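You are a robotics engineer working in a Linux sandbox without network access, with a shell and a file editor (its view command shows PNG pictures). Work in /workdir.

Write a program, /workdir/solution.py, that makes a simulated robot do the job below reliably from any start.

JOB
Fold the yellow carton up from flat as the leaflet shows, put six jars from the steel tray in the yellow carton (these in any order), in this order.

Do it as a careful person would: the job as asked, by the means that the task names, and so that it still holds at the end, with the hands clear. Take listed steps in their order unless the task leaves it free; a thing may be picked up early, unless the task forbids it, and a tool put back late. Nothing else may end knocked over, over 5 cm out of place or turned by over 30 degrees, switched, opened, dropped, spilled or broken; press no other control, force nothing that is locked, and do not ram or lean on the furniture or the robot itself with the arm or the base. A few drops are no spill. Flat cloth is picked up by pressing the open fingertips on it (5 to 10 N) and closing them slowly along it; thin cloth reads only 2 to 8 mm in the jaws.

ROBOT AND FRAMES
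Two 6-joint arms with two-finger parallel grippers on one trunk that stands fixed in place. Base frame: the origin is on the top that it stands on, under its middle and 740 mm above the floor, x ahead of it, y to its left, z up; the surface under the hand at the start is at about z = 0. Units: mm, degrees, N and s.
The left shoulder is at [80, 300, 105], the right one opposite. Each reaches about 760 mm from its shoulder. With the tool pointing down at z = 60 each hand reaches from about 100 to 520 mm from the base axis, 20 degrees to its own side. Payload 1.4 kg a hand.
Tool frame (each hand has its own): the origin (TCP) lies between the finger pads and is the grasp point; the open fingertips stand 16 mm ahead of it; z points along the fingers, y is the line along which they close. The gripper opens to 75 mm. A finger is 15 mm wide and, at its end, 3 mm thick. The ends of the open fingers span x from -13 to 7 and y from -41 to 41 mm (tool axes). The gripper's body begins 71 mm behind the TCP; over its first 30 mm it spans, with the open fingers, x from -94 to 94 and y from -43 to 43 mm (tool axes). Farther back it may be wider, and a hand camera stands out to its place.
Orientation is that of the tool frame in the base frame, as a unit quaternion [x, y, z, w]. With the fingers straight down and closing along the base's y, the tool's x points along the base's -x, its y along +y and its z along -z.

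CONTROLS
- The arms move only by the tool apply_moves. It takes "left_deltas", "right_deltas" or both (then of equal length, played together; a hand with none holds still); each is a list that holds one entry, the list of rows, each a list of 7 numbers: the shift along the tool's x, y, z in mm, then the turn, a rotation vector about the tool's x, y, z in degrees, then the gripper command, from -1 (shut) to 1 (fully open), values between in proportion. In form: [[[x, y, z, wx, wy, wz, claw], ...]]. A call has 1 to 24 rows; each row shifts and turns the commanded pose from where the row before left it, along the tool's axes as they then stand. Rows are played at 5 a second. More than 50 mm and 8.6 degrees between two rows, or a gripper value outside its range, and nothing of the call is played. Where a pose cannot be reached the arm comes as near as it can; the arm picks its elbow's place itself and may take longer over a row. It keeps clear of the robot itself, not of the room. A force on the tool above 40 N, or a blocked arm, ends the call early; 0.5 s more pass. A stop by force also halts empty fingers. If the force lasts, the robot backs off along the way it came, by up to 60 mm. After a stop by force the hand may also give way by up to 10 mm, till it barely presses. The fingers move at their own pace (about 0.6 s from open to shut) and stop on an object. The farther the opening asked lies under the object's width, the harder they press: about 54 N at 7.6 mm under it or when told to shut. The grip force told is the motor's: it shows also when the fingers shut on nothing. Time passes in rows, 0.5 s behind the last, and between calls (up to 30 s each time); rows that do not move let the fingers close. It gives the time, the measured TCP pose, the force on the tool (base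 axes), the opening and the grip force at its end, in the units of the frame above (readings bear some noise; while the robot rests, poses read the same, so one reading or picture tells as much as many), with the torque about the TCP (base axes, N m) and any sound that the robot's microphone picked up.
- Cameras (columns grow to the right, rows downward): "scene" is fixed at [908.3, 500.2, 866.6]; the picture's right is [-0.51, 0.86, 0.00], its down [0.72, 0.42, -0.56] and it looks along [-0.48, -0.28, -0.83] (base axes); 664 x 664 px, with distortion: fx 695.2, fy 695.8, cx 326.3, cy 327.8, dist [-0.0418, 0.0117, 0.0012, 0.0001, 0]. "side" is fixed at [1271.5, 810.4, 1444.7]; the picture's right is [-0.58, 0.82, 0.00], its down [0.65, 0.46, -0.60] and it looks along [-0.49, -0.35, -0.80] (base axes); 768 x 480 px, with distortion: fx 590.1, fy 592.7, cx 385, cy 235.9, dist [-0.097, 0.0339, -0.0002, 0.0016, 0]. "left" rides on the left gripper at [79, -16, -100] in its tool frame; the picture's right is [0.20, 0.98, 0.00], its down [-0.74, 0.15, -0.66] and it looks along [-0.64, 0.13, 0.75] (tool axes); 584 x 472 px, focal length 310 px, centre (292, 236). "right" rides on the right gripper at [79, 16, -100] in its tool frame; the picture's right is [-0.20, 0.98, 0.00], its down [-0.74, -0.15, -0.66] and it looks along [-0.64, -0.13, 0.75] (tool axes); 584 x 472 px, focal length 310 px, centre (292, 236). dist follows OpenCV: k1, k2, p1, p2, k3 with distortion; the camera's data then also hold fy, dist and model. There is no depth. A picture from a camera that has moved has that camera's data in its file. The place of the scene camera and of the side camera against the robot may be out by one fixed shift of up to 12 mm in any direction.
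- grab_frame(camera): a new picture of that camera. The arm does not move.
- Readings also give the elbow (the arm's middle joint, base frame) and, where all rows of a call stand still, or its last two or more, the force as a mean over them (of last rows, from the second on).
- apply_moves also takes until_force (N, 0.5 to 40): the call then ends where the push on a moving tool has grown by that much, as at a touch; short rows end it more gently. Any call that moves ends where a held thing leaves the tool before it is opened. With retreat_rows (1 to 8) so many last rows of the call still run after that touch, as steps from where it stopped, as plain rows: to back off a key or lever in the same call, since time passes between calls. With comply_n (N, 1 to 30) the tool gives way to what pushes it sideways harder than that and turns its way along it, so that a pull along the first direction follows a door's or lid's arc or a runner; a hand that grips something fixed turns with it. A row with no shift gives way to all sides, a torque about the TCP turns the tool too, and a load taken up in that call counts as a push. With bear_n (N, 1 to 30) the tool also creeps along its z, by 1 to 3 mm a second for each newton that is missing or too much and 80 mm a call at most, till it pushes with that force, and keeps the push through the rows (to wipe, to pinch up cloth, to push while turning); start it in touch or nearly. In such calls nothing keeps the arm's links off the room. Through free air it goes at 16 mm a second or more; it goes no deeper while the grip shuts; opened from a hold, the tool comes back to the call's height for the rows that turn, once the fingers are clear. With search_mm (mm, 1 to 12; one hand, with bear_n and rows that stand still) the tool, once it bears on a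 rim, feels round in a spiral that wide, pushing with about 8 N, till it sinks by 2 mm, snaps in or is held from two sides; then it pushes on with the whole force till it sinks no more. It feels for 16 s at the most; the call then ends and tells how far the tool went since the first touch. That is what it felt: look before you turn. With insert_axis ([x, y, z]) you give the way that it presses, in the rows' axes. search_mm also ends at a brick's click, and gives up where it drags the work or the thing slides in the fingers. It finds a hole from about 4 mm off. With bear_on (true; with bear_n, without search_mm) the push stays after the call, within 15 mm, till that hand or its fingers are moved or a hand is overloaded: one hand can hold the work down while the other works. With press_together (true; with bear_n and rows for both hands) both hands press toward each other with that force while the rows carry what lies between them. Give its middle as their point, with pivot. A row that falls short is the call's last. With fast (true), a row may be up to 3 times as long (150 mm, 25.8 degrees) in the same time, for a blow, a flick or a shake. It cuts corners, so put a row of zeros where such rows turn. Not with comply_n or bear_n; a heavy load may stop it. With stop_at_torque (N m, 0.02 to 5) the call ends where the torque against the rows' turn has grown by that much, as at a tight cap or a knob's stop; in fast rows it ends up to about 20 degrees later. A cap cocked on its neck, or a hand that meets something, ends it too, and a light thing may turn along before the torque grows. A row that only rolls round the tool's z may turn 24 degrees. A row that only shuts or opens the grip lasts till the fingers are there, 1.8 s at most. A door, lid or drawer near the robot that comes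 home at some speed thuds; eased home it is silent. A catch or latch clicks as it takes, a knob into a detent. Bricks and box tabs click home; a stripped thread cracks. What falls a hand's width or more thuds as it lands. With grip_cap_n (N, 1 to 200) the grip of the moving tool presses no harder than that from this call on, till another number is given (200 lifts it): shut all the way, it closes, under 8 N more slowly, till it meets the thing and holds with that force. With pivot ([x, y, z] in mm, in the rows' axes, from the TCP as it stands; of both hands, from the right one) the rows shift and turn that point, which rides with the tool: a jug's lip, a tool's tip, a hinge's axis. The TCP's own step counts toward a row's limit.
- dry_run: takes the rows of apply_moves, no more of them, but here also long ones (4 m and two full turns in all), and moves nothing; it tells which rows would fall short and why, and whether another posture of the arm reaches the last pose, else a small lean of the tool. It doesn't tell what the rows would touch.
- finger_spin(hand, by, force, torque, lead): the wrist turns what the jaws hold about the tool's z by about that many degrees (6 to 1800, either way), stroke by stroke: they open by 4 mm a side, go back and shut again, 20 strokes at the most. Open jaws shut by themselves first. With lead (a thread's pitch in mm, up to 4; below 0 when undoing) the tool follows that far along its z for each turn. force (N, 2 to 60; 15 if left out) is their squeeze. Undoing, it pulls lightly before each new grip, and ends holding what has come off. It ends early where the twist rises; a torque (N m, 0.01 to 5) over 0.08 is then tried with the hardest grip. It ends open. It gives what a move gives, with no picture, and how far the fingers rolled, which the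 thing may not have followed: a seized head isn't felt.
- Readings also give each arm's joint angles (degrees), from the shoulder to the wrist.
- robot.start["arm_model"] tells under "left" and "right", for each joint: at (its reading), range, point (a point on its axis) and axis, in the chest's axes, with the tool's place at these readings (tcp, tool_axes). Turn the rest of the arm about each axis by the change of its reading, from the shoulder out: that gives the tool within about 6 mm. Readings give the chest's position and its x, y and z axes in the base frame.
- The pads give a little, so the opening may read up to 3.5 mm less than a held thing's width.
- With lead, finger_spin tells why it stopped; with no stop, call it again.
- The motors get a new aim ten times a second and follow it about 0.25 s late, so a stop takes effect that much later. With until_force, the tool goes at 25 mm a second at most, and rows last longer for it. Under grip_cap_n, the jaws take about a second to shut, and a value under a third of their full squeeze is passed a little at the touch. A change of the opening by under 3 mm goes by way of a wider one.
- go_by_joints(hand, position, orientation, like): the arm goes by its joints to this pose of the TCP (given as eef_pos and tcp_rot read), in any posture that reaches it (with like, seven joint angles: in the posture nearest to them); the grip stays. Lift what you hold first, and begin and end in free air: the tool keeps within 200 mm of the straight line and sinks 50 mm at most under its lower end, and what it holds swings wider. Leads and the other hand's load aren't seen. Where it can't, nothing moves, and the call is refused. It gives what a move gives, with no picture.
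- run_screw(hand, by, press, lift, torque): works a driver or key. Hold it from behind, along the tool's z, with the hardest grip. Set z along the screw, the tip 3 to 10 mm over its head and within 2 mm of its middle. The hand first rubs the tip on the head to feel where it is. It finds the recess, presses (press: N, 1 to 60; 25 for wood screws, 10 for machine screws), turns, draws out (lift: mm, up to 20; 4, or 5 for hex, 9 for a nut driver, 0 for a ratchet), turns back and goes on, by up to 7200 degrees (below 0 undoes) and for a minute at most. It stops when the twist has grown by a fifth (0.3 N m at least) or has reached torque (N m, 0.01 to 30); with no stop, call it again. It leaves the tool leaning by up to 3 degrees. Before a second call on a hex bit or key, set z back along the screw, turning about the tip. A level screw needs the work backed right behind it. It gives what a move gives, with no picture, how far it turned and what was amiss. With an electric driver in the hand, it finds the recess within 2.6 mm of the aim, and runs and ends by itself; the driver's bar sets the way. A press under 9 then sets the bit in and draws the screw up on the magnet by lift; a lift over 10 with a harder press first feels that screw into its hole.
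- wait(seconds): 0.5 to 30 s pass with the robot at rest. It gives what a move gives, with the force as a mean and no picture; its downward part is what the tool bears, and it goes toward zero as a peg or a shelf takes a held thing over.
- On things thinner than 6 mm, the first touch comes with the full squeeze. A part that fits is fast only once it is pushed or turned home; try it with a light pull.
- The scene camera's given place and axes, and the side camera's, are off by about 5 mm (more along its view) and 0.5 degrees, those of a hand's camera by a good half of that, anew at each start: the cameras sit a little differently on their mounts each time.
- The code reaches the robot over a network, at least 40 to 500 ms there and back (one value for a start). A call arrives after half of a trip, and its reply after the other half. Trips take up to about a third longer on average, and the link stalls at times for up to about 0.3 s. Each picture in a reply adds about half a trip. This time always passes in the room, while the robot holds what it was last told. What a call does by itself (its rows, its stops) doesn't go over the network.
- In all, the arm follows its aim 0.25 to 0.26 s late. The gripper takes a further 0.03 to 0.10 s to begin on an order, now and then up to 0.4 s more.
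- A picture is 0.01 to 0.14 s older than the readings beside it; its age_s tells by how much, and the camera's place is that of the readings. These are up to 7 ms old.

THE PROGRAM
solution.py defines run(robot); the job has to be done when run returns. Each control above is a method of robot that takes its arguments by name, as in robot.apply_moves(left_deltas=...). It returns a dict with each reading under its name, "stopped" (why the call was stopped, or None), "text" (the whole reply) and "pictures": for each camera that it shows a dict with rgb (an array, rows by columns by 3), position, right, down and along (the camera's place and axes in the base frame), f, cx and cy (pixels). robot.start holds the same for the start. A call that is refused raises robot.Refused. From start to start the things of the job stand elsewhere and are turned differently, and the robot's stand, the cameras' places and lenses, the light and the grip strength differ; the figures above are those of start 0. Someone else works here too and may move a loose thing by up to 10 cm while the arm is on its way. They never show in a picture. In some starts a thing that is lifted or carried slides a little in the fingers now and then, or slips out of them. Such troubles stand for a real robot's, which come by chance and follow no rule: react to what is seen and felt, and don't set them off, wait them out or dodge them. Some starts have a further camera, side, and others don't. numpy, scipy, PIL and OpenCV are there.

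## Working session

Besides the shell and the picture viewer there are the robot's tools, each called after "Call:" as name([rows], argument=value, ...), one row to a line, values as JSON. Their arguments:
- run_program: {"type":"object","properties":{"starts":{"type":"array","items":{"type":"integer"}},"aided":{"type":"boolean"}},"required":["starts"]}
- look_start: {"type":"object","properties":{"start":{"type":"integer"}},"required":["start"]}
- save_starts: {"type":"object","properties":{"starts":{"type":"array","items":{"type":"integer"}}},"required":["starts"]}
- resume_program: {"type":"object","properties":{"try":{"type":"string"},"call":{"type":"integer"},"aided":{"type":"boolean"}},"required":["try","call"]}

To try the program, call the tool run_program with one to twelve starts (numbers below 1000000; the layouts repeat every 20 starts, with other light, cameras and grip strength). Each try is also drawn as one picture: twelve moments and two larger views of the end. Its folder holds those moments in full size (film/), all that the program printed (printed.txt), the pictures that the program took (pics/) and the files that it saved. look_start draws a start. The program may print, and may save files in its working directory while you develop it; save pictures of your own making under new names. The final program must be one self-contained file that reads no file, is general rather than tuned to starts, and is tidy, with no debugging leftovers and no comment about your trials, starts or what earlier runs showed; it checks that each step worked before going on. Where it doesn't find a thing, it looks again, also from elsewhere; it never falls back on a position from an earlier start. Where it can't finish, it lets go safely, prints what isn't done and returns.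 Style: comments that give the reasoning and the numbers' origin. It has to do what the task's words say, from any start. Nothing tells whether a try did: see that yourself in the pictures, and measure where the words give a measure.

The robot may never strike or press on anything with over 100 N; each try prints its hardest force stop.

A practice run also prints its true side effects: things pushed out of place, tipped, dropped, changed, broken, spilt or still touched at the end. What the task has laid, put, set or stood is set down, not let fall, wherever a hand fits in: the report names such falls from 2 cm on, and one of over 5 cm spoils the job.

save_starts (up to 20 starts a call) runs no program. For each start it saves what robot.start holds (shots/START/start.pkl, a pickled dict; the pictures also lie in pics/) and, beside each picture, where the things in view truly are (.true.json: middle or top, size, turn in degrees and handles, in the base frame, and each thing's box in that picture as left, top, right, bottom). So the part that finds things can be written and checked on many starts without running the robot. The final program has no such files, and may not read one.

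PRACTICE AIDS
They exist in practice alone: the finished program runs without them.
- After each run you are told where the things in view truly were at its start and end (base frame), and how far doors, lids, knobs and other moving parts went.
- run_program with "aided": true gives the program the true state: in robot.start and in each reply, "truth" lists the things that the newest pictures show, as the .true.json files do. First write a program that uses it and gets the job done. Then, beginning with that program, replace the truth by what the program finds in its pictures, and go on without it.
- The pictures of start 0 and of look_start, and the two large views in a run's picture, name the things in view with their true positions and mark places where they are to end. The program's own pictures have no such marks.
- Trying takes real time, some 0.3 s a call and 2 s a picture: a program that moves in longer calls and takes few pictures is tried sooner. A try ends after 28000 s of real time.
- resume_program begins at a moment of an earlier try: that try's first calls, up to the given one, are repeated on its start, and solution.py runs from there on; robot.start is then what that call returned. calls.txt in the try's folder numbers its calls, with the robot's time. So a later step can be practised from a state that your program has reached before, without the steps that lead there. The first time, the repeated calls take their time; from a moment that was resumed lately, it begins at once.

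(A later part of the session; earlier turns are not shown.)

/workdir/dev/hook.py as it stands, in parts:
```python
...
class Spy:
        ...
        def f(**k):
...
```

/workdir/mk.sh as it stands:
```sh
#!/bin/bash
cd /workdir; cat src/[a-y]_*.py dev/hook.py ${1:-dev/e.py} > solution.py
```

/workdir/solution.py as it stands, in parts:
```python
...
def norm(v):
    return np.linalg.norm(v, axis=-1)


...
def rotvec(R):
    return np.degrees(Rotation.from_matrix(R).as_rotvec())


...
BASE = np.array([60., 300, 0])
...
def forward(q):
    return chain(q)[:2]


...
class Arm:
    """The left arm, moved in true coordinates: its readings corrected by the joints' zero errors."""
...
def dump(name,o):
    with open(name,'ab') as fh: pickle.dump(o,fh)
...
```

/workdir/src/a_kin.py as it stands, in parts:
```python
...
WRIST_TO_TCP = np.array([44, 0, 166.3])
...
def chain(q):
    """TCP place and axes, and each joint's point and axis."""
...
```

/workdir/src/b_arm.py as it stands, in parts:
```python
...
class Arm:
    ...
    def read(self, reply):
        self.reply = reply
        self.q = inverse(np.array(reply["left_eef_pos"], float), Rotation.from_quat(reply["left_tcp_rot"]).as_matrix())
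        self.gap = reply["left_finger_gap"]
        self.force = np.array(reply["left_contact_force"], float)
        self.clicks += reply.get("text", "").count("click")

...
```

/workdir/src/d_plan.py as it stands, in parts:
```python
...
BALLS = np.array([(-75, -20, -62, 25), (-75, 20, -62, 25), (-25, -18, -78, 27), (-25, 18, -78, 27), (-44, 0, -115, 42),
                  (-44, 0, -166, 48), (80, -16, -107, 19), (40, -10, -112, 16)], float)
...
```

```bash
cd /workdir; sed -n 215,373p src/e_see.py; cat dev/t1.py dev/t8.py; cat dev/mock.py
```

```text
    loose = loose or {}
    prior = x = np.r_[carton.place, [carton.folds[crease] for crease in loose]]
    sigma = np.array([30, 30, 10, *loose.values()], float)

    def model(x):
        return carton.moved(x[:3], zip(loose, x[3:]))

    for radius in radii:
        edges = Edges(view, model(x), radius, shades=bool(loose) and radius < 6)
        x = settle(lambda x: edges.residuals(*faces(model(x))), x, prior, sigma, radius / 5)
    edges = Edges(view, model(x), 2.5)
    return model(x), edges.found / max(edges.sought, 40)


def likeliest(view, carton, options):
    """Of the carton as expected and these other folds, the one that covers the most yellow.
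    The expected folds win a near tie."""
    evidence = view.yellow * (view.hidden == 0)
    area = (view.focal[0] / norm(carton.world([0, 0, 0]) - view.place)) ** 2  # pixels to a square mm

    def score(folds):
        change = max([abs(deg - carton.folds[crease]) for crease, deg in folds.items()], default=0)
        return evidence[silhouette(view, carton.moved(folds=folds)) > 0].sum() / area - 4 * change
    return carton.moved(folds=max([{}] + options, key=score))


def calibrate(arm, views, touches, blank):
    """The flat blank, seen from several postures and touched, is the calibration target: it gives the
    joints' zero errors, both cameras' errors, and the blank's own place. Priors are the task's figures."""
    prior = x = np.r_[np.zeros(21), blank.place]
    sigma = np.array([0.5, 2, 2, 4, 4, 4, 2, 2, 6, 3, 3, 3, 0.4, 0.4, 0.4, 12, 12, 12, 0.7, 0.7, 0.7, 50, 50, 20])

    def apply(x):
        arm.zero, arm.shift = x[:6], x[6:9]
        for view in views:
            view.mount(arm, x[9:15] if view.on_hand else x[15:21])
        return blank.moved(x[21:])

    def residuals(x):
        model = faces(apply(x))
        # The touch counts as much as a whole edge. The lowest corner of the shut tips is what touched.
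        heights = [way.p[2] + (SHUT_TIPS @ way.R[2]).min() - CARD for way in map(arm.pose, touches)]
        return np.concatenate([e.residuals(*model) for e in edges] + [np.repeat(heights, 20) * 0.5])

    for radius in (60, 40, 20, 10, 5, 3, 3):
        carton = apply(x)
        edges = [Edges(view, carton, radius if view.on_hand else max(3, radius / 5)) for view in views]
        x = settle(residuals, x, prior, sigma, radius / 6)
    return apply(x), x[9:15], x[15:21], min(e.found / max(e.sought, 1) for e in edges)


SHUT_TIPS = np.array([[x, y, TIP] for x in (-9, 3) for y in (-3, 3)], float)


# ---------------------------------------------------------------- finding the table's edge, the leaflet and the jars

def straight_edge(rises, xs, ys, slopes, length):
    """The stretch of that length along which the pictures change most: its two ends.
    rises: for each picture, from above, the change toward greater y."""
    rises = np.array(rises)
    rise = (np.nansum(rises, 0) / np.maximum(np.isfinite(rises).sum(0), 1)).astype(np.float32)
    step, best = ys[1] - ys[0], []
    count = int(length / (xs[1] - xs[0]))
    for slope in slopes:
        columns = np.arange(len(ys)) + slope * (xs[:, None] - xs.mean()) / step
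        sheared = ndimage.map_coordinates(rise, np.broadcast_arrays(np.arange(len(xs))[:, None], columns), order=1)
        summed = np.cumsum(sheared, 0)
        scores = (summed[count:] - summed[:-count]) / count
        i, k = np.unravel_index(scores.argmax(), scores.shape)
        best.append((scores[i, k], [[x, ys[k] + slope * (x - xs.mean())] for x in xs[[i, i + count]]]))
    return np.array(max(best)[1])


def find_table_edge(views):
    """The y at which the grey top ends and the red floor shows. Only from above the top is that the edge itself."""
    xs, ys = np.arange(100, 700, 6.), np.arange(280, 520, 1.)
    rises = [np.clip(view.from_above(view.red, xs, ys + 2.5) - view.from_above(view.red, xs, ys - 2.5), -0.3, 0.3)
             for view in views if view.on_hand]
    return straight_edge(rises, xs, ys, np.arange(-0.06, 0.061, 0.005), 580)[:, 1].mean()


def find_leaflet(views):
    """The place of the leaflet (420 x 193 mm), from its foot, where the table's grey gives way to paler card."""
    xs, ys = np.arange(0, 800, 6.), np.arange(-130, 110, 2.)
    rises = []
    for view in views:
        light = np.where((view.yellow > 0) | (view.lid > 0), np.nan, view.light)
        rises.append(np.clip(view.from_above(light, xs, ys - 4) - view.from_above(light, xs, ys + 4), -0.15, 0.15))
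    a, b = straight_edge(rises, xs, ys, np.arange(-0.4, 0.41, 0.01), 420)
    yaw = angle(*(b - a)[::-1])
    return np.r_[(a + b) / 2 - 96 * (rot(Z, yaw) @ Y)[:2], yaw]


LID_HEIGHT = 14


def fit_lid(view, middle, top):
    """Refines a lid's middle on its outline: far off that is the top's rim, near by the lower rim.
    Also gives the share of the outline that the picture confirms."""
    out = rot(Z, np.arange(0, 360, 10)) @ X
    for radius in (9, 5, 3):
        far = out[:, :2] @ (middle - view.place[:2]) > -JAR_RADIUS
        heights = np.where(far, top, top - LID_HEIGHT)[:, None] * Z
        steps = np.linspace(-radius, radius, 25)
        lines = np.r_[middle, 0] + heights[:, None] + (JAR_RADIUS + steps[:, None]) * out[:, None]
        offset = crossing(view.sample(view.lid, view.pixels(lines)), steps)
        good = np.isfinite(offset)
        middle = middle + settle(lambda x: out[good, :2] @ x - offset[good], np.zeros(2), 0, np.full(2, 20.), radius / 4)
    return middle, np.mean(abs(np.nan_to_num(offset, nan=9)) < 2.2)


def find_lids(view, top, low=(120, -150), high=(920, 380)):
    """The middles of the red lids whose tops are at that height, between the corners low and high."""
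    xs, ys = (np.arange(a - 40, b + 40, 3.) for a, b in zip(low, high))
    red = np.nan_to_num(view.from_above(view.lid, xs, ys, top - LID_HEIGHT / 2)).astype(np.float32)
    far = np.hypot(*np.mgrid[-14:15, -14:15]) * 3
    disc, ring = (cv2.filter2D(red, -1, mask / mask.sum()) for mask in (far < 22, (far > 33) & (far < 42)))
    score = np.where(disc > 0.3, disc - 0.6 * ring, 0)
    lids = []
    while score.max() > 0.7:
        i, k = np.unravel_index(score.argmax(), score.shape)
        middle, share = fit_lid(view, np.array([xs[i], ys[k]]), top)
        if share > 0.4 and all(norm(middle - other) > 40 for other in lids):
            lids.append(middle)
        score[np.hypot(xs[:, None] - xs[i], ys - ys[k]) < 30] = 0
    return np.reshape(lids, (-1, 2))


TRAY, RIM = np.array([140., 95]), 14  # half its length and width; its rim's height
TRAY_CORNERS = np.array([[1, 1, 0], [-1, 1, 0], [-1, -1, 0], [1, -1, 0]]) * np.r_[TRAY, 0]
TRAY_JARS = np.array([[u, v, 0] for u in (-87, 0, 87) for v in (-43.5, 43.5)])  # how the jars are set out on it


def find_tray(view, middle, yaws, shift, jars):
    """The place, within shift (mm) of middle, at which the tray's rim lies on the most edges."""
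    cell = 2.5
    xs, ys = (np.arange(-shift - 175, shift + 176, cell) + at for at in middle)
    slopes = np.nan_to_num(np.gradient(view.from_above(view.light, xs, ys, 3))).astype(np.float32)
    best = []
    for yaw in yaws:
        corners = (TRAY_CORNERS @ rot(Z, -yaw))[:, :2]
        score = 0
        for k in (0, 1):  # each pair of sides counts only the edges that run along it
            across = unit(corners[k + 1] - corners[k + 2])
            edges = np.minimum(abs(np.tensordot(across, slopes, 1)) / 0.12, 1).astype(np.float32)
            mask = np.zeros((141, 141), np.float32)
            for a, b in (corners[k:k + 2], -corners[k:k + 2]):
                cv2.line(mask, *np.round(np.array([a, b])[:, ::-1] / cell + 70).astype(int).tolist(), 1, 2)
            score = score + cv2.matchTemplate(edges, mask, cv2.TM_CCORR) / mask.sum()
        _, top, _, (k, i) = cv2.minMaxLoc(score)
        best.append((top, xs[i + 70], ys[k + 70], yaw))
    place = np.array(max(best)[1:])
    # The bright rim is hard to pin down; jars that stand where they were set out tell the place better.
    offsets = (jars[:, None] - placed(TRAY_JARS, place[None])[..., :2]).reshape(-1, 2)
    if (norm(offsets) < 25).sum() > 3:
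        place[:2] += np.median(offsets[norm(offsets) < 25], 0)
    return place


import sys,time,pickle,json,glob
src=''.join(open(f).read() for f in sorted(glob.glob('/workdir/src/[a-y]_*.py')))
exec(compile(src,'src','exec'))
np.set_printoptions(precision=1,suppress=True,linewidth=200)
class RB: pass
def mkarm(st):
    r=RB(); r.start=pickle.load(open(f'/workdir/shots/{st%20}/start.pkl','rb')); return Arm(r)
def things(st): return json.load(open(f'/workdir/shots/{st%20}/pics/000_scene.true.json'))['things']
def tplace(T):
    c=[t for t in T if t['name']=='yellow carton'][0]; return np.array([*c['centre'][:2],wrap(c['yaw']-180)])
def draw(view,carton,edges=None):
    im=view.rgb[:,:,::-1].clip(0,255).astype('u1').copy(); im[view.hidden>0]=im[view.hidden>0]//2+np.uint8([60,0,0])
    e=edges or Edges(view,carton,3,True)
    for o in view.pixels(faces(carton)[0]): cv2.polylines(im,[np.round(o*16).astype('i4')],True,(255,0,255),1,cv2.LINE_AA,4)
    for p in e.target[e.good]: cv2.circle(im,tuple(np.round(p).astype(int)),1,(255,255,0),-1)
    return im
def first_blank(v):
    c=coarse_place(v,Carton(320,200,0),160,84); c=coarse_place(v,c,40,6); return fit_carton(v,c)
if __name__=='__main__':
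    for st in range(20):
        arm=mkarm(st); t=time.time(); v=View(arm.robot.start['pictures']['scene'],arm.q).hide(arm,[])
        c,s=first_blank(v); print(st,c.place-tplace(things(st)),round(s,2),round(time.time()-t,2),end=' | ')
    print()
    for st in (3,9,12,17):
        S=pickle.load(open(f'runs/024_start{st}/shots.pkl','rb')); arm=mkarm(st); t=time.time()
        V=[View(s['pic'],s['q']).hide(arm,[]) for s in S if 'pic' in s]; TT=[s['q'] for s in S if s['cam']=='touch']
        c,_=first_blank([v for v in V if not v.on_hand][0])
        for touches in ([],TT[:1]):
            b,h,sc,q=calibrate(arm,V,touches,c)
            print(st,'zero',arm.zero,'sh',arm.shift,'hand',h,'scene',sc,'blank',b.place-tplace(things(st)),round(q,2),round(time.time()-t,1))
            print('   touch',np.array([w.p[2]+(SHUT_TIPS@w.R[2]).min()-3 for w in map(arm.pose,TT)]),'res',[float(np.median(abs(Edges(v,b,3).residuals(*faces(b)))).round(2)) for v in V])
exec(open('dev/t1.py').read().split("if __name__")[0])
def mk(st):
    arm=mkarm(st); e=Eyes(arm); T=sum([json.load(open(f'/workdir/shots/{st}/pics/000_{c}.true.json'))['things'] for c in ('scene','side')],[])
    e.carton=Carton(*tplace(T)); e.edge=376; l=[t for t in T if t['name']=='leaflet'][0]; e.leaflet=np.r_[l['centre'][:2],wrap(l['yaw']-180)]
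    e.jars=np.unique([t['centre'][:2] for t in T if t['name']=='jar'],axis=0); c,size,a=cv2.minAreaRect(e.jars.astype('f4')); e.tray=np.r_[c,(a+90*(size[0]<size[1]))%180]
    return arm,e,Folder(arm,e)
if __name__=='__main__':
  for st in (4,18,5):
    arm,e,f=mk(st); P=PLACES.reshape(-1,3); c,s=f.rating(('wall',1))(P); room=f.table().room(e.carton.rim(),P)
    for yaw in np.arange(-60,61,7.5):
        m=np.flatnonzero((abs(wrap(P[:,2]-yaw))<1)&np.isfinite(c))
        if len(m): k=m[c[m].argmin()]; print(st,P[k],round(c[k]),len(m),WALL_STYLES[s[k]],round(room[k]))
    e.carton=e.carton.moved(folds={('wall',1):81}); room=f.table().room(e.carton.rim(),P).reshape(PLACES.shape[:3])
    grips=[e.carton.hinge(('wall',1)).grip(81,WALL-26,0,s,0) for s in SIDES]
    print('best room per yaw',room.max((0,1)).astype(int))
    for g in grips: print(' held',np.where(reach(arm,f.table(),[g,g.but(back=25)],P).reshape(room.shape)>3,room,-99).max((0,1)).astype(int))
# kinematic mock: perfect eyes, things do as planned
import sys,os,pickle,json
os.environ['OPENBLAS_NUM_THREADS']='1'
import numpy as np,cv2
from scipy.spatial.transform import Rotation as Rot
src=open('/workdir/solution.py').read()
for st in eval('np.r_['+sys.argv[1]+']'):
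    os.makedirs(f'/tmp/mock/{st}',exist_ok=True); os.chdir(f'/tmp/mock/{st}'); os.system('rm -f *')
    G={}; exec(compile(src,'/workdir/solution.py','exec'),G); G['dump']=lambda *a:0; t0=G['time'].process_time()
    d=pickle.load(open(f'/workdir/shots/{st}/start.pkl','rb')); T=sum([json.load(open(f'/workdir/shots/{st}/pics/000_{c}.true.json'))['things'] for c in ('scene','side')],[])
    E=G['Eyes']; H=G['H']; rng=np.random.default_rng(st+100*int(os.environ.get('SEED',0))); noise=float(os.environ.get('NOISE',0))
    class W: pass
    w=W(); w.carton=G['Carton'](*G['truth_of'](T)[0]); l=[t for t in T if t['name']=='leaflet'][0]; w.leaflet=np.r_[l['centre'][:2],G['wrap'](l['yaw']-180)]
    w.jars=np.unique([t['centre'][:2] for t in T if t['name']=='jar'],axis=0); c,size,a=cv2.minAreaRect(w.jars.astype('f4')); w.tray=np.r_[c,(a+90*(size[0]<size[1]))%180]
    placed=G['placed']; m0=E.match; sh0=G['Work'].shove; ps0=G['plan_shove']
    def plan_shove(place,spots,gy,*a):
        o=ps0(place,spots,gy,*a); w.next=o[3] if gy<100 else None; return o
    def shove(s,*a):
        sh0(s,*a)
        if w.next is not None:
            on=G['Block'](w.tray,G['TRAY']).distance(np.c_[w.jars,[0]*6])<0; new=w.next+noise*rng.normal(size=3)*[1,1,.6]
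            w.jars[on]=placed(np.c_[w.jars[on]-w.tray[:2],[0]*on.sum()]@G['rot']([0,0,1],w.tray[2]),new[None])[0,:,:2]; w.tray=new
    G['Work'].shove=shove; G['plan_shove']=plan_shove
    def match(e,guess,creases=()):
        if guess is not getattr(w,'guess',0) and guess is not e.carton:
            w.carton=w.carton.moved(None if np.allclose(guess.place,e.carton.place) else guess.place+noise*rng.normal(size=3)*[1,1,.6],{k:guess.folds[k] for k in creases})
        w.guess=guess
        return m0(e,guess,creases)
    E.match=match
    def render(cam,r):
        p=dict(d['pictures'][cam])
        if cam=='scene': p['dist']=[0]*5
        else:
            R0=Rot.from_quat(d['left_tcp_rot']).as_matrix(); M=r.R@R0.T; p['position']=r.p+M@(np.array(p['position'])-d['left_eef_pos'])
            for k in('right','down','along'): p[k]=M@p[k]
        v=G['View'](p,None); h,wd=p['rgb'].shape[:2]; px=np.stack(np.meshgrid(np.arange(wd),np.arange(h)),-1); g=v.ground(px)
        im=np.where((g[...,1]<376)[...,None],np.uint8([110,120,120]),np.uint8([120,40,50])).astype('u1').copy()
        def poly(P,col,line=0):
            P=np.vstack([np.linspace(a,b,12) for a,b in zip(P,np.roll(P,-1,0))]); P=P[(P-v.place)@v.axes[:,2]>30]
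            if len(P)>2:
                o=[np.round(v.pixels(P)*16).astype('i4')]; cv2.polylines(im,o,True,col,2,8,4) if line else cv2.fillPoly(im,o,col,8,4)
        poly(placed([[-210,96,0],[210,96,0],[210,-57,265],[-210,-57,265]],w.leaflet[None])[0],(220,220,200)); poly(placed(G['TRAY_CORNERS']+[0,0,3],w.tray[None])[0],(50,50,50),1)
        for c,n in zip(*G['faces'](w.carton)): poly(c,tuple(map(int,np.array([220,170,30])*(0.6+0.3*abs(n[2])))))
        for j in w.jars:
            for z in (90,94,98,101,104): poly(np.array([[j[0]+26.5*np.cos(a),j[1]+26.5*np.sin(a),z] for a in np.arange(0,6.28,.3)]),(180,40,35))
        p['rgb']=im; return p
    class R:
        start=d
        def __init__(s): s.p=np.array(d['left_eef_pos']); s.R=Rot.from_quat(d['left_tcp_rot']).as_matrix(); s.o=dict(d); s.o['text']=''; s.o['stopped']=None; s.held=None
        def apply_moves(s,left_deltas,**k):
            e=w
            for r in left_deltas[0]:
                if np.linalg.norm(r[:3])>50 or np.linalg.norm(r[3:6])>8.6: raise RuntimeError(f'row too long {np.round(r,1)}')
                s.p=s.p+s.R@r[:3]; s.R=s.R@G['from_rotvec'](r[3:6]); dist=np.linalg.norm(e.jars-s.p[:2],axis=1)
                if s.held is not None: e.jars=e.jars.copy(); e.jars[s.held]=s.p[:2]
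                if r[6]>0: s.held=None
                elif s.held is None and dist.min()<5 and 80<s.p[2]<100: s.held=dist.argmin()
            s.o=dict(s.o); s.o.update({'text':'heard: click' if k.get('grip_cap_n')==9 else '','left_eef_pos':s.p+[0,0,max(0,19-s.p[2]) if s.o['clock']<8 else 0],'left_tcp_rot':Rot.from_matrix(s.R).as_quat(),'left_finger_gap':max(8 if s.held is None else 52,(r[6]+1)*37.5),'clock':s.o['clock']+0.2*len(left_deltas[0])+0.8}); return s.o
        def grab_frame(s,camera): return dict(s.o,pictures={camera:render(camera,s)})
        def wait(s,seconds): s.o['clock']+=seconds; return s.o
    r=R(); G['run'](r)
    t=open('log.txt').read(); L=t.split('\n')
    ab={'push':'P','carry':'C','raise_wall':'w','fold_ear':'e','lift_end':'l','lock_end':'k','draw_tray':'T','return_tray':'R'}
    print(st,f"{r.o['clock']:.0f}s cpu{G['time'].process_time()-t0:.0f}",''.join(ab.get(l.split()[1],'') if l.startswith('>>') else ' '+l.split()[2] if 'plan tilt' in l else '!' if 'TROUBLE' in l else '' for l in L),t[t.find('FAIL'):].split('\n')[0][-230:] if 'FAIL' in t else 'ok',flush=True)
```

```bash
cd /workdir; cat L; grep -n -B3 -A3 "robot's body" runs/026_*/log.txt | cut -c1-260 | head -60
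```

```text
#!/bin/bash
# L start [from] [to] [width]: log of the latest run of that start, calls from..to
d=$(ls -d /workdir/runs/${R:-*}_start$1 | tail -1)
awk -v a=${2:-0} -v b=${3:-9999} '{ if ($1 ~ /^[0-9]+$/) n=$1; if (n>=a && n<=b) print }' $d/log.txt | cut -c1-${4:-200} | sed 's/  */ /g; s/stopped in row/STOP/; s/(left hand): //; s/; the commanded.*//'
runs/026_start11/log.txt-112-  style 10 cost [52.]
runs/026_start11/log.txt-113-100 263s approach [143,451,104] e[0,-1,0] f[0,-1,2] g74.8 | [351,310,144] w+80 w-76 e++82 e+-84
runs/026_start11/log.txt-114-  101 see [340,308,-216]  sh0.92 j6 moved[0,0,0] 0.4s err[2,-1,0] 
runs/026_start11/log.txt:115:102 266s bend [155,441,-13] e[-42,28,-51] f[-2,3,-1] g74.8 | [351,310,144] w+80 w-76 e++82 e+-84 left hand out of reach, approached as far as the arm can: row 7 (row 7: the arm would meet the robot's body; s
runs/026_start11/log.txt:116:103 268s bend [166,440,4] e[-74,59,-58] f[0,3,6] g2.0 | [316,280,132] z44 T24 w+80 w-76 e++82 e+-83 t+10 i+39 left hand out of reach, approached as far as the arm can: row 1 (row 1: the arm would meet the robot's body; s
runs/026_start11/log.txt-117-104 270s let_go [104,477,39] e[-3,-1,-13] f[2,-3,-1] g29.8 | [312,287,135] w+80 w-76 e++82 e+-83 i+12
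runs/026_start11/log.txt-118-  105 see [302,286,-226] w+81 w-77 e++82 e+-84 e-+81 e--85 t+7 i+5 o-48 sh0.95 j6 moved[-39,-22,-10] 0.5s err[2,-1,-1] i+:-7 t+:5
runs/026_start11/log.txt-119->> lift_end o+ @105 cpu32
runs/026_start11/log.txt-120-  style 10 cost [164.]
runs/026_start11/log.txt-121-106 273s approach [127,458,88] e[-4,-3,-16] f[0,0,0] g74.9 | [312,287,135] w+80 w-76 e++82 e+-83 i+12
runs/026_start11/log.txt-122-  107 see [302,286,-226]  sh0.94 j6 moved[0,0,0] 0.4s err[2,-1,-1] i+:-7 t+:5
runs/026_start11/log.txt:123:108 277s bend [158,424,-32] e[-20,12,-70] f[0,3,0] g74.9 | [361,347,161] z34 T48 w+80 w-76 e++81 e+-83 t+5 i+19 left hand out of reach, approached as far as the arm can: row 11 (row 11: the arm would meet the robot's body;
runs/026_start11/log.txt:124:109 279s bend [163,432,-32] e[-53,58,-94] f[0,4,1] g1.8 | [255,333,141] z102 T67 w+80 w-76 e++80 e+-81 t+14 i+86 left hand out of reach, approached as far as the arm can: row 1 (row 1: the arm would meet the robot's body; s
runs/026_start11/log.txt-125-110 281s let_go [119,466,26] e[0,-11,0] f[2,-5,-1] g30.1 | [316,323,143] w+80 w-76 e++80 e+-81 i+37
runs/026_start11/log.txt-126-  111 see [305,322,-218] w+82 w-77 e++79 e+-83 e-+80 e--83 t+15 i+14 o-47 sh0.86 j6 moved[4,36,8] 0.5s err[2,0,-1] i+:-23 t+:13
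runs/026_start11/log.txt-127->> lift_end o+ @111 cpu33
runs/026_start11/log.txt-128-  style 10 cost [184.]
runs/026_start11/log.txt-129-112 284s approach [112,465,105] e[0,-6,1] f[1,2,0] g75.1 | [316,323,143] w+80 w-76 e++80 e+-81 i+37
runs/026_start11/log.txt-130-  113 see [306,322,-218]  sh0.89 j6 moved[0,0,0] 0.3s err[2,0,-1] i+:-22 t+:14
runs/026_start11/log.txt:131:114 288s bend [149,428,-10] e[-17,-2,-48] f[-2,2,-1] g75.1 | [317,323,142] w+80 w-76 e++80 e+-81 i+36 left hand out of reach, approached as far as the arm can: row 10 (row 10: the arm would meet the robot's body;
runs/026_start11/log.txt-132-115 291s bend [212,393,65] e[4,-5,3] f[-5,-1,1] g2.9 | [334,311,142] z8 T6 w+80 w-76 e++88 e+-88 o+83 t+15 i+3
runs/026_start11/log.txt-133-116 296s bend [212,393,65] e[4,-4,3] f[-2,-1,3] g2.9 | [334,312,143] z8 T6 w+80 w-76 e++88 e+-88 o+83 t+15 i+3
runs/026_start11/log.txt-134-117 298s bend [181,424,54] e[4,3,0] f[0,-6,-2] g2.6 | [325,320,140] z5 T3 w+80 w-76 e++83 e+-85 o+54 t+5 i+3
```

```bash
cd /workdir; grep "robot's body" runs/026_start11/log.txt | cut -c140-400 | head -5; grep -h -n "bend \[" runs/026_*/log.txt | awk '{print $4,$5}' | head -0; cat > /tmp/q.py <<'EOF'
exec(open('/workdir/dev/t1.py').read().split("if __name__")[0])
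def load_all(name):
    L=[]
    with open(name,'rb') as fh:
        try:
            while 1: L.append(pickle.load(fh))
        except EOFError: return L
S={h['n']:h for h in load_all('/workdir/runs/026_start11/state.pkl')}
for n in (100,102,103,108,109,114,115):
    q=S[n]['aim_q'][0]; p,R,pts,ax=chain(q); print(n,q,p,R[:,2],R[:,0],'fore',pts[3],'wrist',pts[4],'cam',p+R@[79,-16,-100],'rail',p+R@[-94,0,-60])
EOF
python3 /tmp/q.py; sed -n 95,112p runs/026_start11/calls.txt | cut -c1-200
```

```text
as the arm can: row 7 (row 7: the arm would meet the robot's body; s
ached as far as the arm can: row 1 (row 1: the arm would meet the robot's body; s
roached as far as the arm can: row 11 (row 11: the arm would meet the robot's body;
proached as far as the arm can: row 1 (row 1: the arm would meet the robot's body; s
 far as the arm can: row 10 (row 10: the arm would meet the robot's body;
100 [-90.9   8.2 116.2  86.3  49.1 -54.5] [139.3 459.1  98.7] [ 0.7 -0.4 -0.7] [-0.6 -0.8 -0.2] fore [ 55.4 593.5 277.7] wrist [ 56.  555.8 214. ] cam [ 32.7 426.9 162.8] rail [156.4 555.  153. ]
102 [-75.7  10.3 131.7  61.5  44.3 -33.8] [195.6 419.4  32.9] [ 0.6 -0.4 -0.6] [-0.6 -0.8 -0. ] fore [125.5 557.2 208.8] wrist [118.2 528.6 140.9] cam [ 93.3 394.6 106.5] rail [214.8 521.   74.5]
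103 [-25.   -2.3 121.2  62.5  97.4  28.3] [248.4 388.6  62.4] [-0.1  0.1 -1. ] [-0.6 -0.8 -0. ] fore [289.1 406.8 303. ] wrist [287.5 406.  229.1] cam [221.4 305.4 156.4] rail [309.4 457.3 125.7]
108 [-76.2  15.2 127.   70.   49.4 -46.2] [175.8 419.3  32.2] [ 0.5 -0.5 -0.6] [-0.7 -0.7 -0. ] fore [128.2 578.6 202.9] wrist [118.8 540.4 140.3] cam [ 71.2 412.4 106.4] rail [212.3 516.3  73.4]
109 [-24.1  -8.4 126.6  62.3  97.9  19.6] [223.3 381.9  63. ] [-0.1  0.1 -1. ] [-0.7 -0.7 -0. ] fore [266.1 392.1 303.4] wrist [265.6 391.9 229.4] cam [183.3 304.  156.8] rail [295.2 439.2 126.1]
114 [-83.3  15.5 126.4  69.5  48.9 -45.1] [162.4 436.8  32.2] [ 0.6 -0.5 -0.6] [-0.6 -0.8 -0. ] fore [ 93.5 587.1 203.4] wrist [ 89.  548.7 140.3] cam [ 59.8 415.4 106.4] rail [185.  537.9  73.5]
115 [-32.   -7.3 125.6  62.1  97.9  19.6] [214.5 406.4  62.9] [-0.1  0.1 -1. ] [-0.6 -0.8 -0. ] fore [255.5 422.4 303.4] wrist [255.  422.1 229.4] cam [185.7 323.6 156.8] rail [277.8 473.1 126. ]
95 247.5 s grab_frame
96 250.9 s apply_moves
97 255.8 s apply_moves
98 257.7 s apply_moves
99 258.1 s grab_frame
100 263.0 s apply_moves
101 263.4 s grab_frame
102 266.3 s apply_moves
103 267.9 s apply_moves
104 270.2 s apply_moves
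105 270.6 s grab_frame
106 273.3 s apply_moves
107 273.7 s grab_frame
108 277.4 s apply_moves
109 279.1 s apply_moves
110 281.4 s apply_moves
111 281.8 s grab_frame
112 284.3 s apply_moves
```

```bash
cd /workdir; cat > dev/e.py <<'EOF'
def run(robot):
    arm=Arm(robot); rng=np.random.default_rng(0); out=[]
    while len(out)<500:
        q=rng.uniform([-110,-40,60,20,10,-115],[60,60,172,87,170,115]); p,R,pts,_=chain(q)
        r=norm((p-BASE)[:2]); cam=p+R@[79,-16,-100]
        if not(110<r<250 and -60<p[2]<130 and R[2,2]<-0.3 and p[0]>60 and p[1]>120): continue
        qs=np.linspace(arm.q,q,7); P=[forward(x) for x in qs]
        rows=[[*map(float,Ra.T@(pb-pa)),*map(float,rotvec(Ra.T@Rb)),1] for (pa,Ra),(pb,Rb) in zip(P,P[1:])]
        try: t=robot.dry_run(left_deltas=[rows])['text']
        except Exception as e: t='ERR'+str(e)
        out.append((qs,t))
    pickle.dump(out,open('dry.pkl','wb'))
EOF
./mk.sh; tail -3 solution.py
```

```text
        except Exception as e: t='ERR'+str(e)
        out.append((qs,t))
    pickle.dump(out,open('dry.pkl','wb'))
```

Call:
run_program(starts=[0], aided=true)

```text
start 0: the program ran to its end; ended at 41 s after 500 calls; force stops 0; side effects: none; picture: runs/028_start0/film.png
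truly, at the start (base frame, mm): yellow carton middle [294.0, 211.0, 2.0], turned -158.0 degrees; jar middle [773.0, 209.0, 54.0], turned -154.0 degrees; jar middle [687.0, 199.0, 54.0], turned -170.0 degrees; jar middle [763.0, 296.0, 54.0], turned -162.0 degrees; jar middle [677.0, 286.0, 54.0], turned -179.0 degrees; jar middle [697.0, 112.0, 54.0], turned -165.0 degrees; jar middle [783.0, 122.0, 54.0], turned 173.0 degrees; yellow carton left outer wall middle [440.0, 270.0, 2.0], turned to 0.0 degrees (shut 90.0, open 0.0); yellow carton left wall top middle [467.0, 281.0, 2.0], turned to 0.0 degrees (shut 90.0, open 0.0); yellow carton left front ear middle [407.0, 382.0, 2.0], turned to 0.0 degrees (shut 90.0, open 0.0); yellow carton left inner wall middle [495.0, 292.0, 2.0], turned to 0.0 degrees (shut 90.0, open 0.0); yellow carton front wall middle [249.0, 320.0, 2.0], turned to 0.0 degrees (shut 90.0, open 0.0); yellow carton left back ear middle [495.0, 166.0, 2.0], turned to 0.0 degrees (shut 90.0, open 0.0); leaflet middle [344.0, -99.0, 133.0], turned -178.0 degrees; yellow carton back wall middle [338.0, 101.0, 2.0], turned to 0.0 degrees (shut 90.0, open 0.0); yellow carton right outer wall middle [148.0, 151.0, 2.0], turned to 0.0 degrees (shut 90.0, open 0.0)
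truly, at the end (base frame, mm): yellow carton middle [294.0, 211.0, 2.0], turned -158.0 degrees; jar middle [773.0, 209.0, 54.0], turned -154.0 degrees; jar middle [687.0, 199.0, 54.0], turned -170.0 degrees; jar middle [763.0, 296.0, 54.0], turned -162.0 degrees; jar middle [677.0, 286.0, 54.0], turned -179.0 degrees; jar middle [697.0, 112.0, 54.0], turned -165.0 degrees; jar middle [783.0, 122.0, 54.0], turned 173.0 degrees; yellow carton left outer wall middle [440.0, 270.0, 2.0], turned to 0.0 degrees (shut 90.0, open 0.0); yellow carton left wall top middle [467.0, 281.0, 2.0], turned to 0.0 degrees (shut 90.0, open 0.0); yellow carton left front ear middle [407.0, 382.0, 2.0], turned to 0.0 degrees (shut 90.0, open 0.0); yellow carton left inner wall middle [495.0, 292.0, 2.0], turned to 0.0 degrees (shut 90.0, open 0.0); yellow carton front wall middle [249.0, 320.0, 2.0], turned to 0.0 degrees (shut 90.0, open 0.0); yellow carton left back ear middle [495.0, 166.0, 2.0], turned to 0.0 degrees (shut 90.0, open 0.0); leaflet middle [344.0, -99.0, 133.0], turned -178.0 degrees; yellow carton back wall middle [338.0, 101.0, 2.0], turned to 0.0 degrees (shut 90.0, open 0.0); yellow carton right outer wall middle [148.0, 151.0, 2.0], turned to 0.0 degrees (shut 90.0, open 0.0)
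truly, parts that move: yellow carton left outer wall turns from 90 (shut) to 0 (open) degrees: 0 at the start, 0 to 0 on the way, 0 at the end; yellow carton left wall top turns from 90 (shut) to 0 (open) degrees: 0 at the start, 0 to 0 on the way, 0 at the end; yellow carton left front ear turns from 90 (shut) to 0 (open) degrees: 0 at the start, 0 to 0 on the way, 0 at the end; yellow carton left inner wall turns from 90 (shut) to 0 (open) degrees: 0 at the start, 0 to 0 on the way, 0 at the end; yellow carton front wall turns from 90 (shut) to 0 (open) degrees: 0 at the start, 0 to 0 on the way, 0 at the end; yellow carton left back ear turns from 90 (shut) to 0 (open) degrees: 0 at the start, 0 to 0 on the way, 0 at the end; yellow carton back wall turns from 90 (shut) to 0 (open) degrees: 0 at the start, 0 to 0 on the way, 0 at the end; yellow carton right outer wall turns from 90 (shut) to 0 (open) degrees: 0 at the start, 0 to 0 on the way, 0 at the end
```

```bash
cd /workdir; : > dev/e.py; cat > /tmp/q.py <<'EOF'
exec(open('/workdir/dev/t1.py').read().split("if __name__")[0])
import collections
D=pickle.load(open('/workdir/runs/028_start0/dry.pkl','rb'))
print(collections.Counter(re.sub(r'-?[\d.]+','#',t)[:130] for _,t in D).most_common(6))
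bad=np.array(['body' in t for _,t in D]); other=np.array([('short' in t or 'reach' in t) and 'body' not in t for _,t in D])
F=[chain(qs[-1]) for qs,_ in D]
def seg(p,a,b): t=np.clip((p-a)@(b-a)/((b-a)@(b-a)),0,1); return norm(p-a-t[...,None]*(b-a))
for name,pt in dict(tcp=[0,0,0],tip=[0,0,16],cam=[79,-16,-100],body=[-44,0,-90],wrist=[-44,0,-166],mid=[0,0,-70]).items():
    P=np.array([p+R@pt for p,R,_,_ in F]); r=norm((P-BASE)[:,:2]); print(name,'bad r',np.percentile(r[bad],[0,50,90,100]),'z',np.percentile(P[bad,2],[0,50,90,100]),'x',np.percentile(P[bad,0],[0,50,90,100]),'y',np.percentile(P[bad,1],[0,50,90,100]))
print(bad.sum())
EOF
python3 /tmp/q.py
```

```text
[('every row is in reach', 382), ("left hand would fall short: row # (row #: the arm would meet the robot's body; short by # mm and # degrees; no clear posture reach", 75), ("left hand would fall short: row #, # (row #: the arm would meet the robot's body; short by # mm and # degrees; no clear posture re", 41), ("left hand would fall short: row #, #, # (row #: the arm would meet the robot's body; short by # mm and # degrees; no clear posture", 2)]
tcp bad r [110.6 147.7 183.5 209.6] z [-59.6  31.   86.7 126.9] x [ 61.5 151.9 208.1 265.2] y [121.1 351.4 451.  500.4]
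tip bad r [111.8 156.8 191.4 221. ] z [-71.7  20.7  81.5 116.9] x [ 52.4 155.2 219.5 279.3] y [106.6 353.1 461.2 512.1]
cam bad r [  9.9  87.1 182.8 235.2] z [-78.2 104.9 188.8 240.3] x [-43.6 112.6 208.3 263.1] y [133.7 321.3 421.4 521.6]
body bad r [ 28.6 120.4 178.3 232.8] z [-47.1  74.2 132.5 178.5] x [ 57.1 151.9 203.9 247.1] y [136.8 333.  431.  517.9]
wrist bad r [ 38.9 124.  176.5 231.6] z [-11.2 122.3 185.2 223. ] x [  2.5 149.7 209.4 240.7] y [146.6 339.  445.3 525.8]
mid bad r [ 56.9 118.5 153.1 195.9] z [-26.6  73.5 126.9 170.6] x [ 42.4 144.7 182.7 213.5] y [161.3 348.7 437.5 487.1]
118
```

```bash
cd /workdir; cat >> /tmp/q.py <<'EOF'
print('----')
B=np.vstack([BALLS,[(-3,-38,10,8),(-3,38,10,8)]])
P=np.array([p+B[:,:3]@R.T for p,R,_,_ in F]); 
up=np.array([seg(P[i],F[i][2][1],F[i][2][2])-B[:,3] for i in range(len(F))]).min(1)
for H in (40,70,100,130,160):
    d=(seg(P,BASE,BASE+H*Z)-B[:,3]).min(1); print(H,'bad',np.percentile(d[bad],[50,80,90,95,100]),'good',np.percentile(d[~bad],[0,2,5,10,20]))
d=(seg(P,BASE,BASE+100*Z)-B[:,3]); 
print('upper',np.percentile(up[bad],[10,50,90,100]),np.percentile(up[~bad],[0,2,5,10,20]))
for i in np.argsort(-d.min(1)*bad)[:14]: k=d[i].argmin(); print(d[i].min().round(),k,P[i,k],'up',up[i].round(),D[i][0][-1],re.search(r'row [\d, ]+',D[i][1])[0])
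EOF
python3 /tmp/q.py | sed -n '/----/,$p'
```

```text
----
40 bad [ 54.4  83.   94.9 102.  133.1] good [17.8 56.2 71.2 80.5 97.5]
70 bad [ 47.3  71.4  83.6 101.2 124.3] good [17.8 54.1 69.1 77.9 92. ]
100 bad [ 45.1  63.5  79.5  94.6 124.3] good [17.8 52.6 65.2 74.7 87.4]
130 bad [ 42.4  61.2  73.2  93.9 124.3] good [17.8 50.4 62.2 73.2 82.7]
160 bad [ 40.   58.   73.2  93.9 123.9] good [17.8 48.6 59.1 69.3 80.7]
upper [  3.9  35.8  67.9 122.9] [27.2 47.2 53.8 62.2 74.1]
124.0 9 [102.7 425.2  -1.1] up 107.0 [-85.1 -18.3 146.9  47.5  83.1  53.7] row 6 
110.0 3 [ 87.5 434.   70.1] up 96.0 [-62.   -8.9 148.6  53.2 127.5  90.3] row 6 
108.0 6 [ 55.2 426.6  46.1] up 104.0 [-77.2   5.6 140.4  34.9  65.8 -37.4] row 6 
104.0 6 [ 72.1 422.5  53.6] up 96.0 [-81.9  -0.8 136.4  69.6  27.8 -88.2] row 6 
101.0 3 [115.1 415.1  54.9] up 77.0 [-89.1  17.5 144.1  62.4  45.8  17.3] row 6 
98.0 3 [135.3 200.8  69. ] up 84.0 [ 16.2  13.1 151.8  57.8  29.6  32.6] row 6 
94.0 6 [ 88.5 330.1 205.2] up 27.0 [ -6.3 -15.2 135.6  79.9 138.2   4.7] row 6 
93.0 9 [116.8 379.2 -27.3] up 123.0 [-95.   22.2 138.7  57.3  81.2  84.4] row 6 
90.0 6 [163.1 268.4 -18.9] up 117.0 [ 32.5  15.4 145.   53.6  37.5 -92.9] row 6 
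86.0 6 [163.7 318.7  65.5] up 72.0 [ 45.6 -23.7 158.8  40.7  83.  -56.9] row 6 
82.0 9 [147.8 306.9 -20.5] up 99.0 [-55.   12.7 145.7  55.3  79.8  84.8] row 6 
80.0 6 [ 47.1 259.1 189.7] up 22.0 [-12.1 -35.7 144.6  78.3  36.2 -15.6] row 6 
79.0 5 [164.7 370.1 116.6] up 59.0 [-33.7 -20.6 164.2  32.3 148.9 -71.1] row 6 
73.0 0 [158.4 304.1  30.6] up 51.0 [ 24.4  19.  145.7  75.8 130.3 -22.2] row 6 
```

```bash
cd /workdir; cat >> /tmp/q.py <<'EOF'
print('=====')
best=[]
tur=(seg(P,BASE,BASE+105*Z)-B[:,3]).min(1)
for x0 in (0,30,60):
  for y1 in (300,340,380,420):
    for z0 in (-20,10,40):
      d=(seg(P,np.array([x0,-y1,z0.__float__()]),np.array([x0,y1,z0*1.]))-B[:,3]).min(1)
      for tu in (30,40,50):
        for tt in (60,75,90):
          rest=bad&(up>tu)&(tur>tt); th=d[rest].max()+1; 
          best.append((((d<th)|(up<=tu)|(tur<=tt))[~bad].sum(),x0,y1,z0,round(th),tu,tt))
print(*sorted(best)[:8],sep='\n')
EOF
python3 /tmp/q.py | sed -n '/=====/,$p'
```

```text
=====
(np.int64(59), 60, 420, 40, 43, 30, 75)
(np.int64(59), 60, 420, 40, 43, 40, 75)
(np.int64(59), 60, 420, 40, 43, 50, 75)
(np.int64(61), 60, 420, 40, 52, 50, 60)
(np.int64(63), 60, 420, 10, 48, 30, 75)
(np.int64(63), 60, 420, 10, 48, 40, 75)
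(np.int64(63), 60, 420, 10, 48, 50, 75)
(np.int64(67), 30, 380, 40, 82, 50, 60)
```

```bash
cd /workdir; cat >> /tmp/q.py <<'EOF'
print('#####')
pp=np.array([f[0] for f in F]); RR=np.array([f[1] for f in F])
old=np.minimum(norm(pp[:,:2]-BASE[:2])-140,norm((pp-RR@WRIST_TO_TCP-BASE)[:,:2])-90)>0
print('pass old',(old&bad).sum(),(old&~bad).sum())
def beam(pt,z1): 
    x=pp+RR@np.array(pt,float); return norm(np.maximum(abs(x-[60,0,0])-[0,400,z1],0))
for z1 in (40,100,150):
  cam=beam([79,-16,-100],z1); tcp=beam([0,0,0],z1); body=beam([-44,0,-90],z1)
  res=[]
  for a in range(50,140,10):
    for b in range(50,130,10):
      for c in range(50,150,10):
        ok=old&(cam>a)&(tcp>b)&(body>c); res.append(((ok&bad).sum()*15+(old&~ok&~bad).sum(),(ok&bad).sum(),a,b,c))
  print(z1,[tuple(map(int,r)) for r in sorted(res)[:4]])
EOF
python3 /tmp/q.py | sed -n '/#####/,$p'
```

```text
#####
pass old 59 343
40 [(139, 3, 120, 50, 120), (139, 3, 120, 60, 120), (141, 3, 120, 70, 120), (141, 4, 110, 50, 120)]
100 [(92, 0, 90, 90, 120), (95, 1, 90, 90, 110), (98, 1, 80, 90, 120), (101, 0, 90, 100, 120)]
150 [(80, 1, 70, 50, 110), (80, 1, 70, 60, 110), (83, 1, 70, 70, 110), (85, 1, 70, 80, 110)]
```

```bash
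cd /workdir; for s in 0 3 12 8; do echo == $s; grep -E "lock_end \[" runs/026_start$s/log.txt | awk '{g=$6; sub("g","",g); if (g+0>5 && g+0<13) print}' | sed -E 's/w\+[0-9]+ w-[0-9]+//; s/e[-+]{2}[0-9]+ ?//g; s/  */ /g; s/lock_end//' | cut -c1-150 | head -14; done
```

```text
== 0
== 3
== 12
== 8
```

```bash
cd /workdir; for s in 0 3 12 8; do echo == $s; grep -E "lock_end|^[0-9]+ o[0-9]" runs/026_start$s/log.txt | grep -E " g([6-9]|1[0-2])[./]" | sed -E 's/w\+[0-9]+ w-[0-9]+//; s/e[-+]{2}[0-9]+ ?//g; s/  */ /g; s/lock_end//' | cut -c1-150 | head -12; done;  grep -n -A12 ">> lock_end" runs/026_start0/log.txt | head -16 | cut -c1-150
```

```text
== 0
121 288s  [389,342,34] e[-2,-4,7] f[-2,-1,1] g8.4 | [387,210,90] z4 T1 o+90 t+71 i+109
122 289s  [389,342,34] e[-2,-4,5] f[-2,0,2] g9.1 | [388,212,90] z3 T1 o+90 t+71 i+109
123 290s  [389,342,33] e[2,-3,16] f[-1,-1,7] g9.1 | [388,212,90] z3 o+90 t+71 i+109
124 291s  [389,342,32] e[7,-2,26] f[-1,-1,12] g9.1 | [388,212,90] o+90 t+74 i+106
125 293s  [388,342,25] e[12,-1,29] f[2,-1,14] g9.2 | [387,211,90] o+90 t+81 i+99 heard: click, click
141 333s  [336,118,34] e[0,4,7] f[-3,1,2] g8.4 | [389,234,66] z5 T2 o-90 t-67 i-113
142 334s  [336,118,34] e[-1,4,5] f[-2,1,3] g9.1 | [389,234,66] z5 T2 o-90 t-67 i-113
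143 335s  [335,118,33] e[2,1,16] f[-1,2,7] g9.1 | [389,234,66] z5 T1 o-90 t-68 i-112
144 336s  [336,118,32] e[7,-2,25] f[-1,1,11] g9.2 | [389,234,66] z4 T1 o-90 t-72 i-108
145 337s  [336,118,31] e[11,-6,34] f[0,1,17] g9.3 | [389,234,66] z3 T1 o-90 t-80 i-100 heard: click, click
== 3
147 343s  [376,344,33] e[-1,-3,6] f[1,0,3] g8.4 | [392,213,92] z4 T1 o+90 t+70 i+110
148 345s  [376,344,33] e[-1,-3,4] f[2,0,3] g9.0 | [392,213,92] z3 T1 o+90 t+70 i+110
149 346s  [376,344,32] e[3,-2,14] f[0,0,8] g9.0 | [392,213,92] z3 T1 o+90 t+70 i+110
150 347s  [376,344,30] e[8,-1,22] f[3,1,14] g9.1 | [392,213,92] z3 o+90 t+75 i+105
151 349s  [375,344,29] e[13,0,30] f[1,0,15] g9.1 | [392,213,92] o+90 t+80 i+101
152 350s  [374,343,18] e[17,1,29] f[2,0,17] g9.5 | [392,213,92] o+90 t+82 i+99 heard: click, click
188 432s  [377,137,32] e[1,2,6] f[-2,1,2] g8.5 | [384,264,93] z3 T1 o-90 t-68 i-112
189 434s  [377,136,33] e[0,1,4] f[-1,1,3] g9.3 | [384,264,93] z3 T1 o-90 t-68 i-112
190 435s  [376,137,31] e[4,-2,15] f[-6,3,5] g9.3 | [384,264,93] o-90 t-69 i-111
191 436s  [377,138,30] e[8,-5,26] f[1,0,12] g9.3 | [384,264,93] o-90 t-77 i-103
192 438s  [377,139,24] e[13,-8,32] f[0,1,14] g9.3 | [384,264,93] o-90 t-81 i-99 heard: click, click
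== 12
128 308s  [358,346,33] e[-1,-3,6] f[2,0,4] g8.3 | [353,221,92] z3 T1 o+90 t+66 i+114
129 309s  [358,346,33] e[-2,-4,5] f[1,0,2] g9.2 | [352,222,91] o+90 t+66 i+114
130 310s  [358,346,33] e[3,-2,14] f[2,0,9] g9.2 | [352,222,91] o+90 t+67 i+113
131 311s  [358,346,32] e[8,-1,23] f[0,0,11] g9.3 | [352,222,91] o+90 t+72 i+108
132 312s  [357,346,23] e[12,0,22] f[1,1,12] g9.1 | [352,222,92] o+90 t+81 i+100 heard: click, click
== 8
121 284s  [404,335,46] e[1,-15,20] f[-3,-3,10] g8.9 | [396,194,90] z21 T9 o+81 t+10 i+18
122 285s  [404,336,46] e[0,-15,18] f[3,-2,10] g10.0 | [396,193,90] z9 T3 o+75 t+9 i+18
123 286s  [404,336,46] e[5,-13,29] f[2,-2,14] g10.1 | [396,193,90] z9 T3 o+75 t+10 i+18
124 288s  [404,340,44] e[10,-8,38] f[-2,-2,15] g12.4 | [396,193,90] z10 T4 o+69 t+13 i+22
139 319s  [404,298,45] e[2,-13,19] f[-2,-3,12] g9.8 | [394,153,91] z12 T5 o+75 t+13 i+19 stops so far: 1, the hardest at 40 N
140 320s  [404,298,45] e[1,-12,17] f[1,-2,10] g10.4 | [394,153,91] z8 T3 o+72 t+12 i+20 stops so far: 1, the hardest at 40 N
141 321s  [404,299,45] e[6,-11,28] f[-1,-2,14] g11.3 | [394,153,91] z7 T3 o+71 t+12 i+22 stops so far: 1, the hardest at 40 N
142 323s  [404,302,43] e[11,-8,37] f[0,-1,18] g12.7 | [394,154,91] z8 T3 o+68 t+12 i+25 stops so far: 1, the hardest at 40 N
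151 333s  [407,290,48] e[8,-11,21] f[0,-1,14] g7.6 | [391,150,90] z9 T3 o+79 t+8 i+15 stops so far: 2, the hardest at 40 N
152 334s  [407,291,48] e[8,-10,20] f[-1,-1,10] g8.6 | [391,150,90] z4 T1 o+76 t+8 i+17 stops so far: 2, the hardest at 40 N
153 336s  [407,294,46] e[11,-6,29] f[-1,-1,14] g10.4 | [391,150,90] z4 T1 o+71 t+12 i+19 stops so far: 2, the hardest at 40 N
154 337s  [407,297,44] e[15,-3,38] f[-6,1,17] g12.6 | [391,150,90] z4 T1 o+66 t+13 i+23 stops so far: 2, the hardest at 40 N
122:>> lock_end i+ @108 cpu35
123->> carry  @108 cpu35
124-109 259s approach [311,202,87] e[-1,-2,1] f[4,-1,1] g44.0 | [387,276,133] w+77 w-77 e++84 e-+84 o+51 o-47
125-  110 see [389,278,-226]  sh0.99 j6 moved[0,0,0] 0.5s err[1,1,1] 
126-111 262s carry [316,208,45] e[-1,-1,2] f[1,-1,3] g2.1 | [387,276,133] w+77 w-77 e++84 e-+84 o+50 o-47
127-112 264s carry [290,219,46] e[1,-1,0] f[4,-3,2] g2.1 | [390,219,90] z3 T1 w+78 w-77 e++84 e-+84 o+50 o-47
128-113 266s let_go [280,222,88] e[-1,2,-3] f[0,0,-2] g30.3 | [389,219,90] w+78 e++84 e-+84 o+50 o-47
129-  114 see [393,220,-270]  sh0.98 j6 moved[3,0,0] 0.4s err[3,0,0] 
130-  style 9 cost [60.]
131-115 271s approach [384,428,106] e[0,1,1] f[-1,0,2] g44.3 | [389,219,90] w+78 w-77 e++84 e+-84 o+50
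132-  116 see [393,220,-270]  sh0.98 j6 moved[0,0,0] 0.4s err[3,0,0] 
133-117 273s lock_end [389,415,82] e[0,-1,4] f[1,2,3] g2.2 | [388,223,89] w+78 w-77 e++83 e+-83 o+41 t+12 i+14
134-118 276s lock_end [389,310,83] e[-1,-1,1] f[-5,4,0] g2.2 | [391,218,91] w+77 w-77 e++96 e+-96 o+92 t+25 i+35
--
145:>> lock_end i- @128 cpu42
146->> carry  @128 cpu43
```

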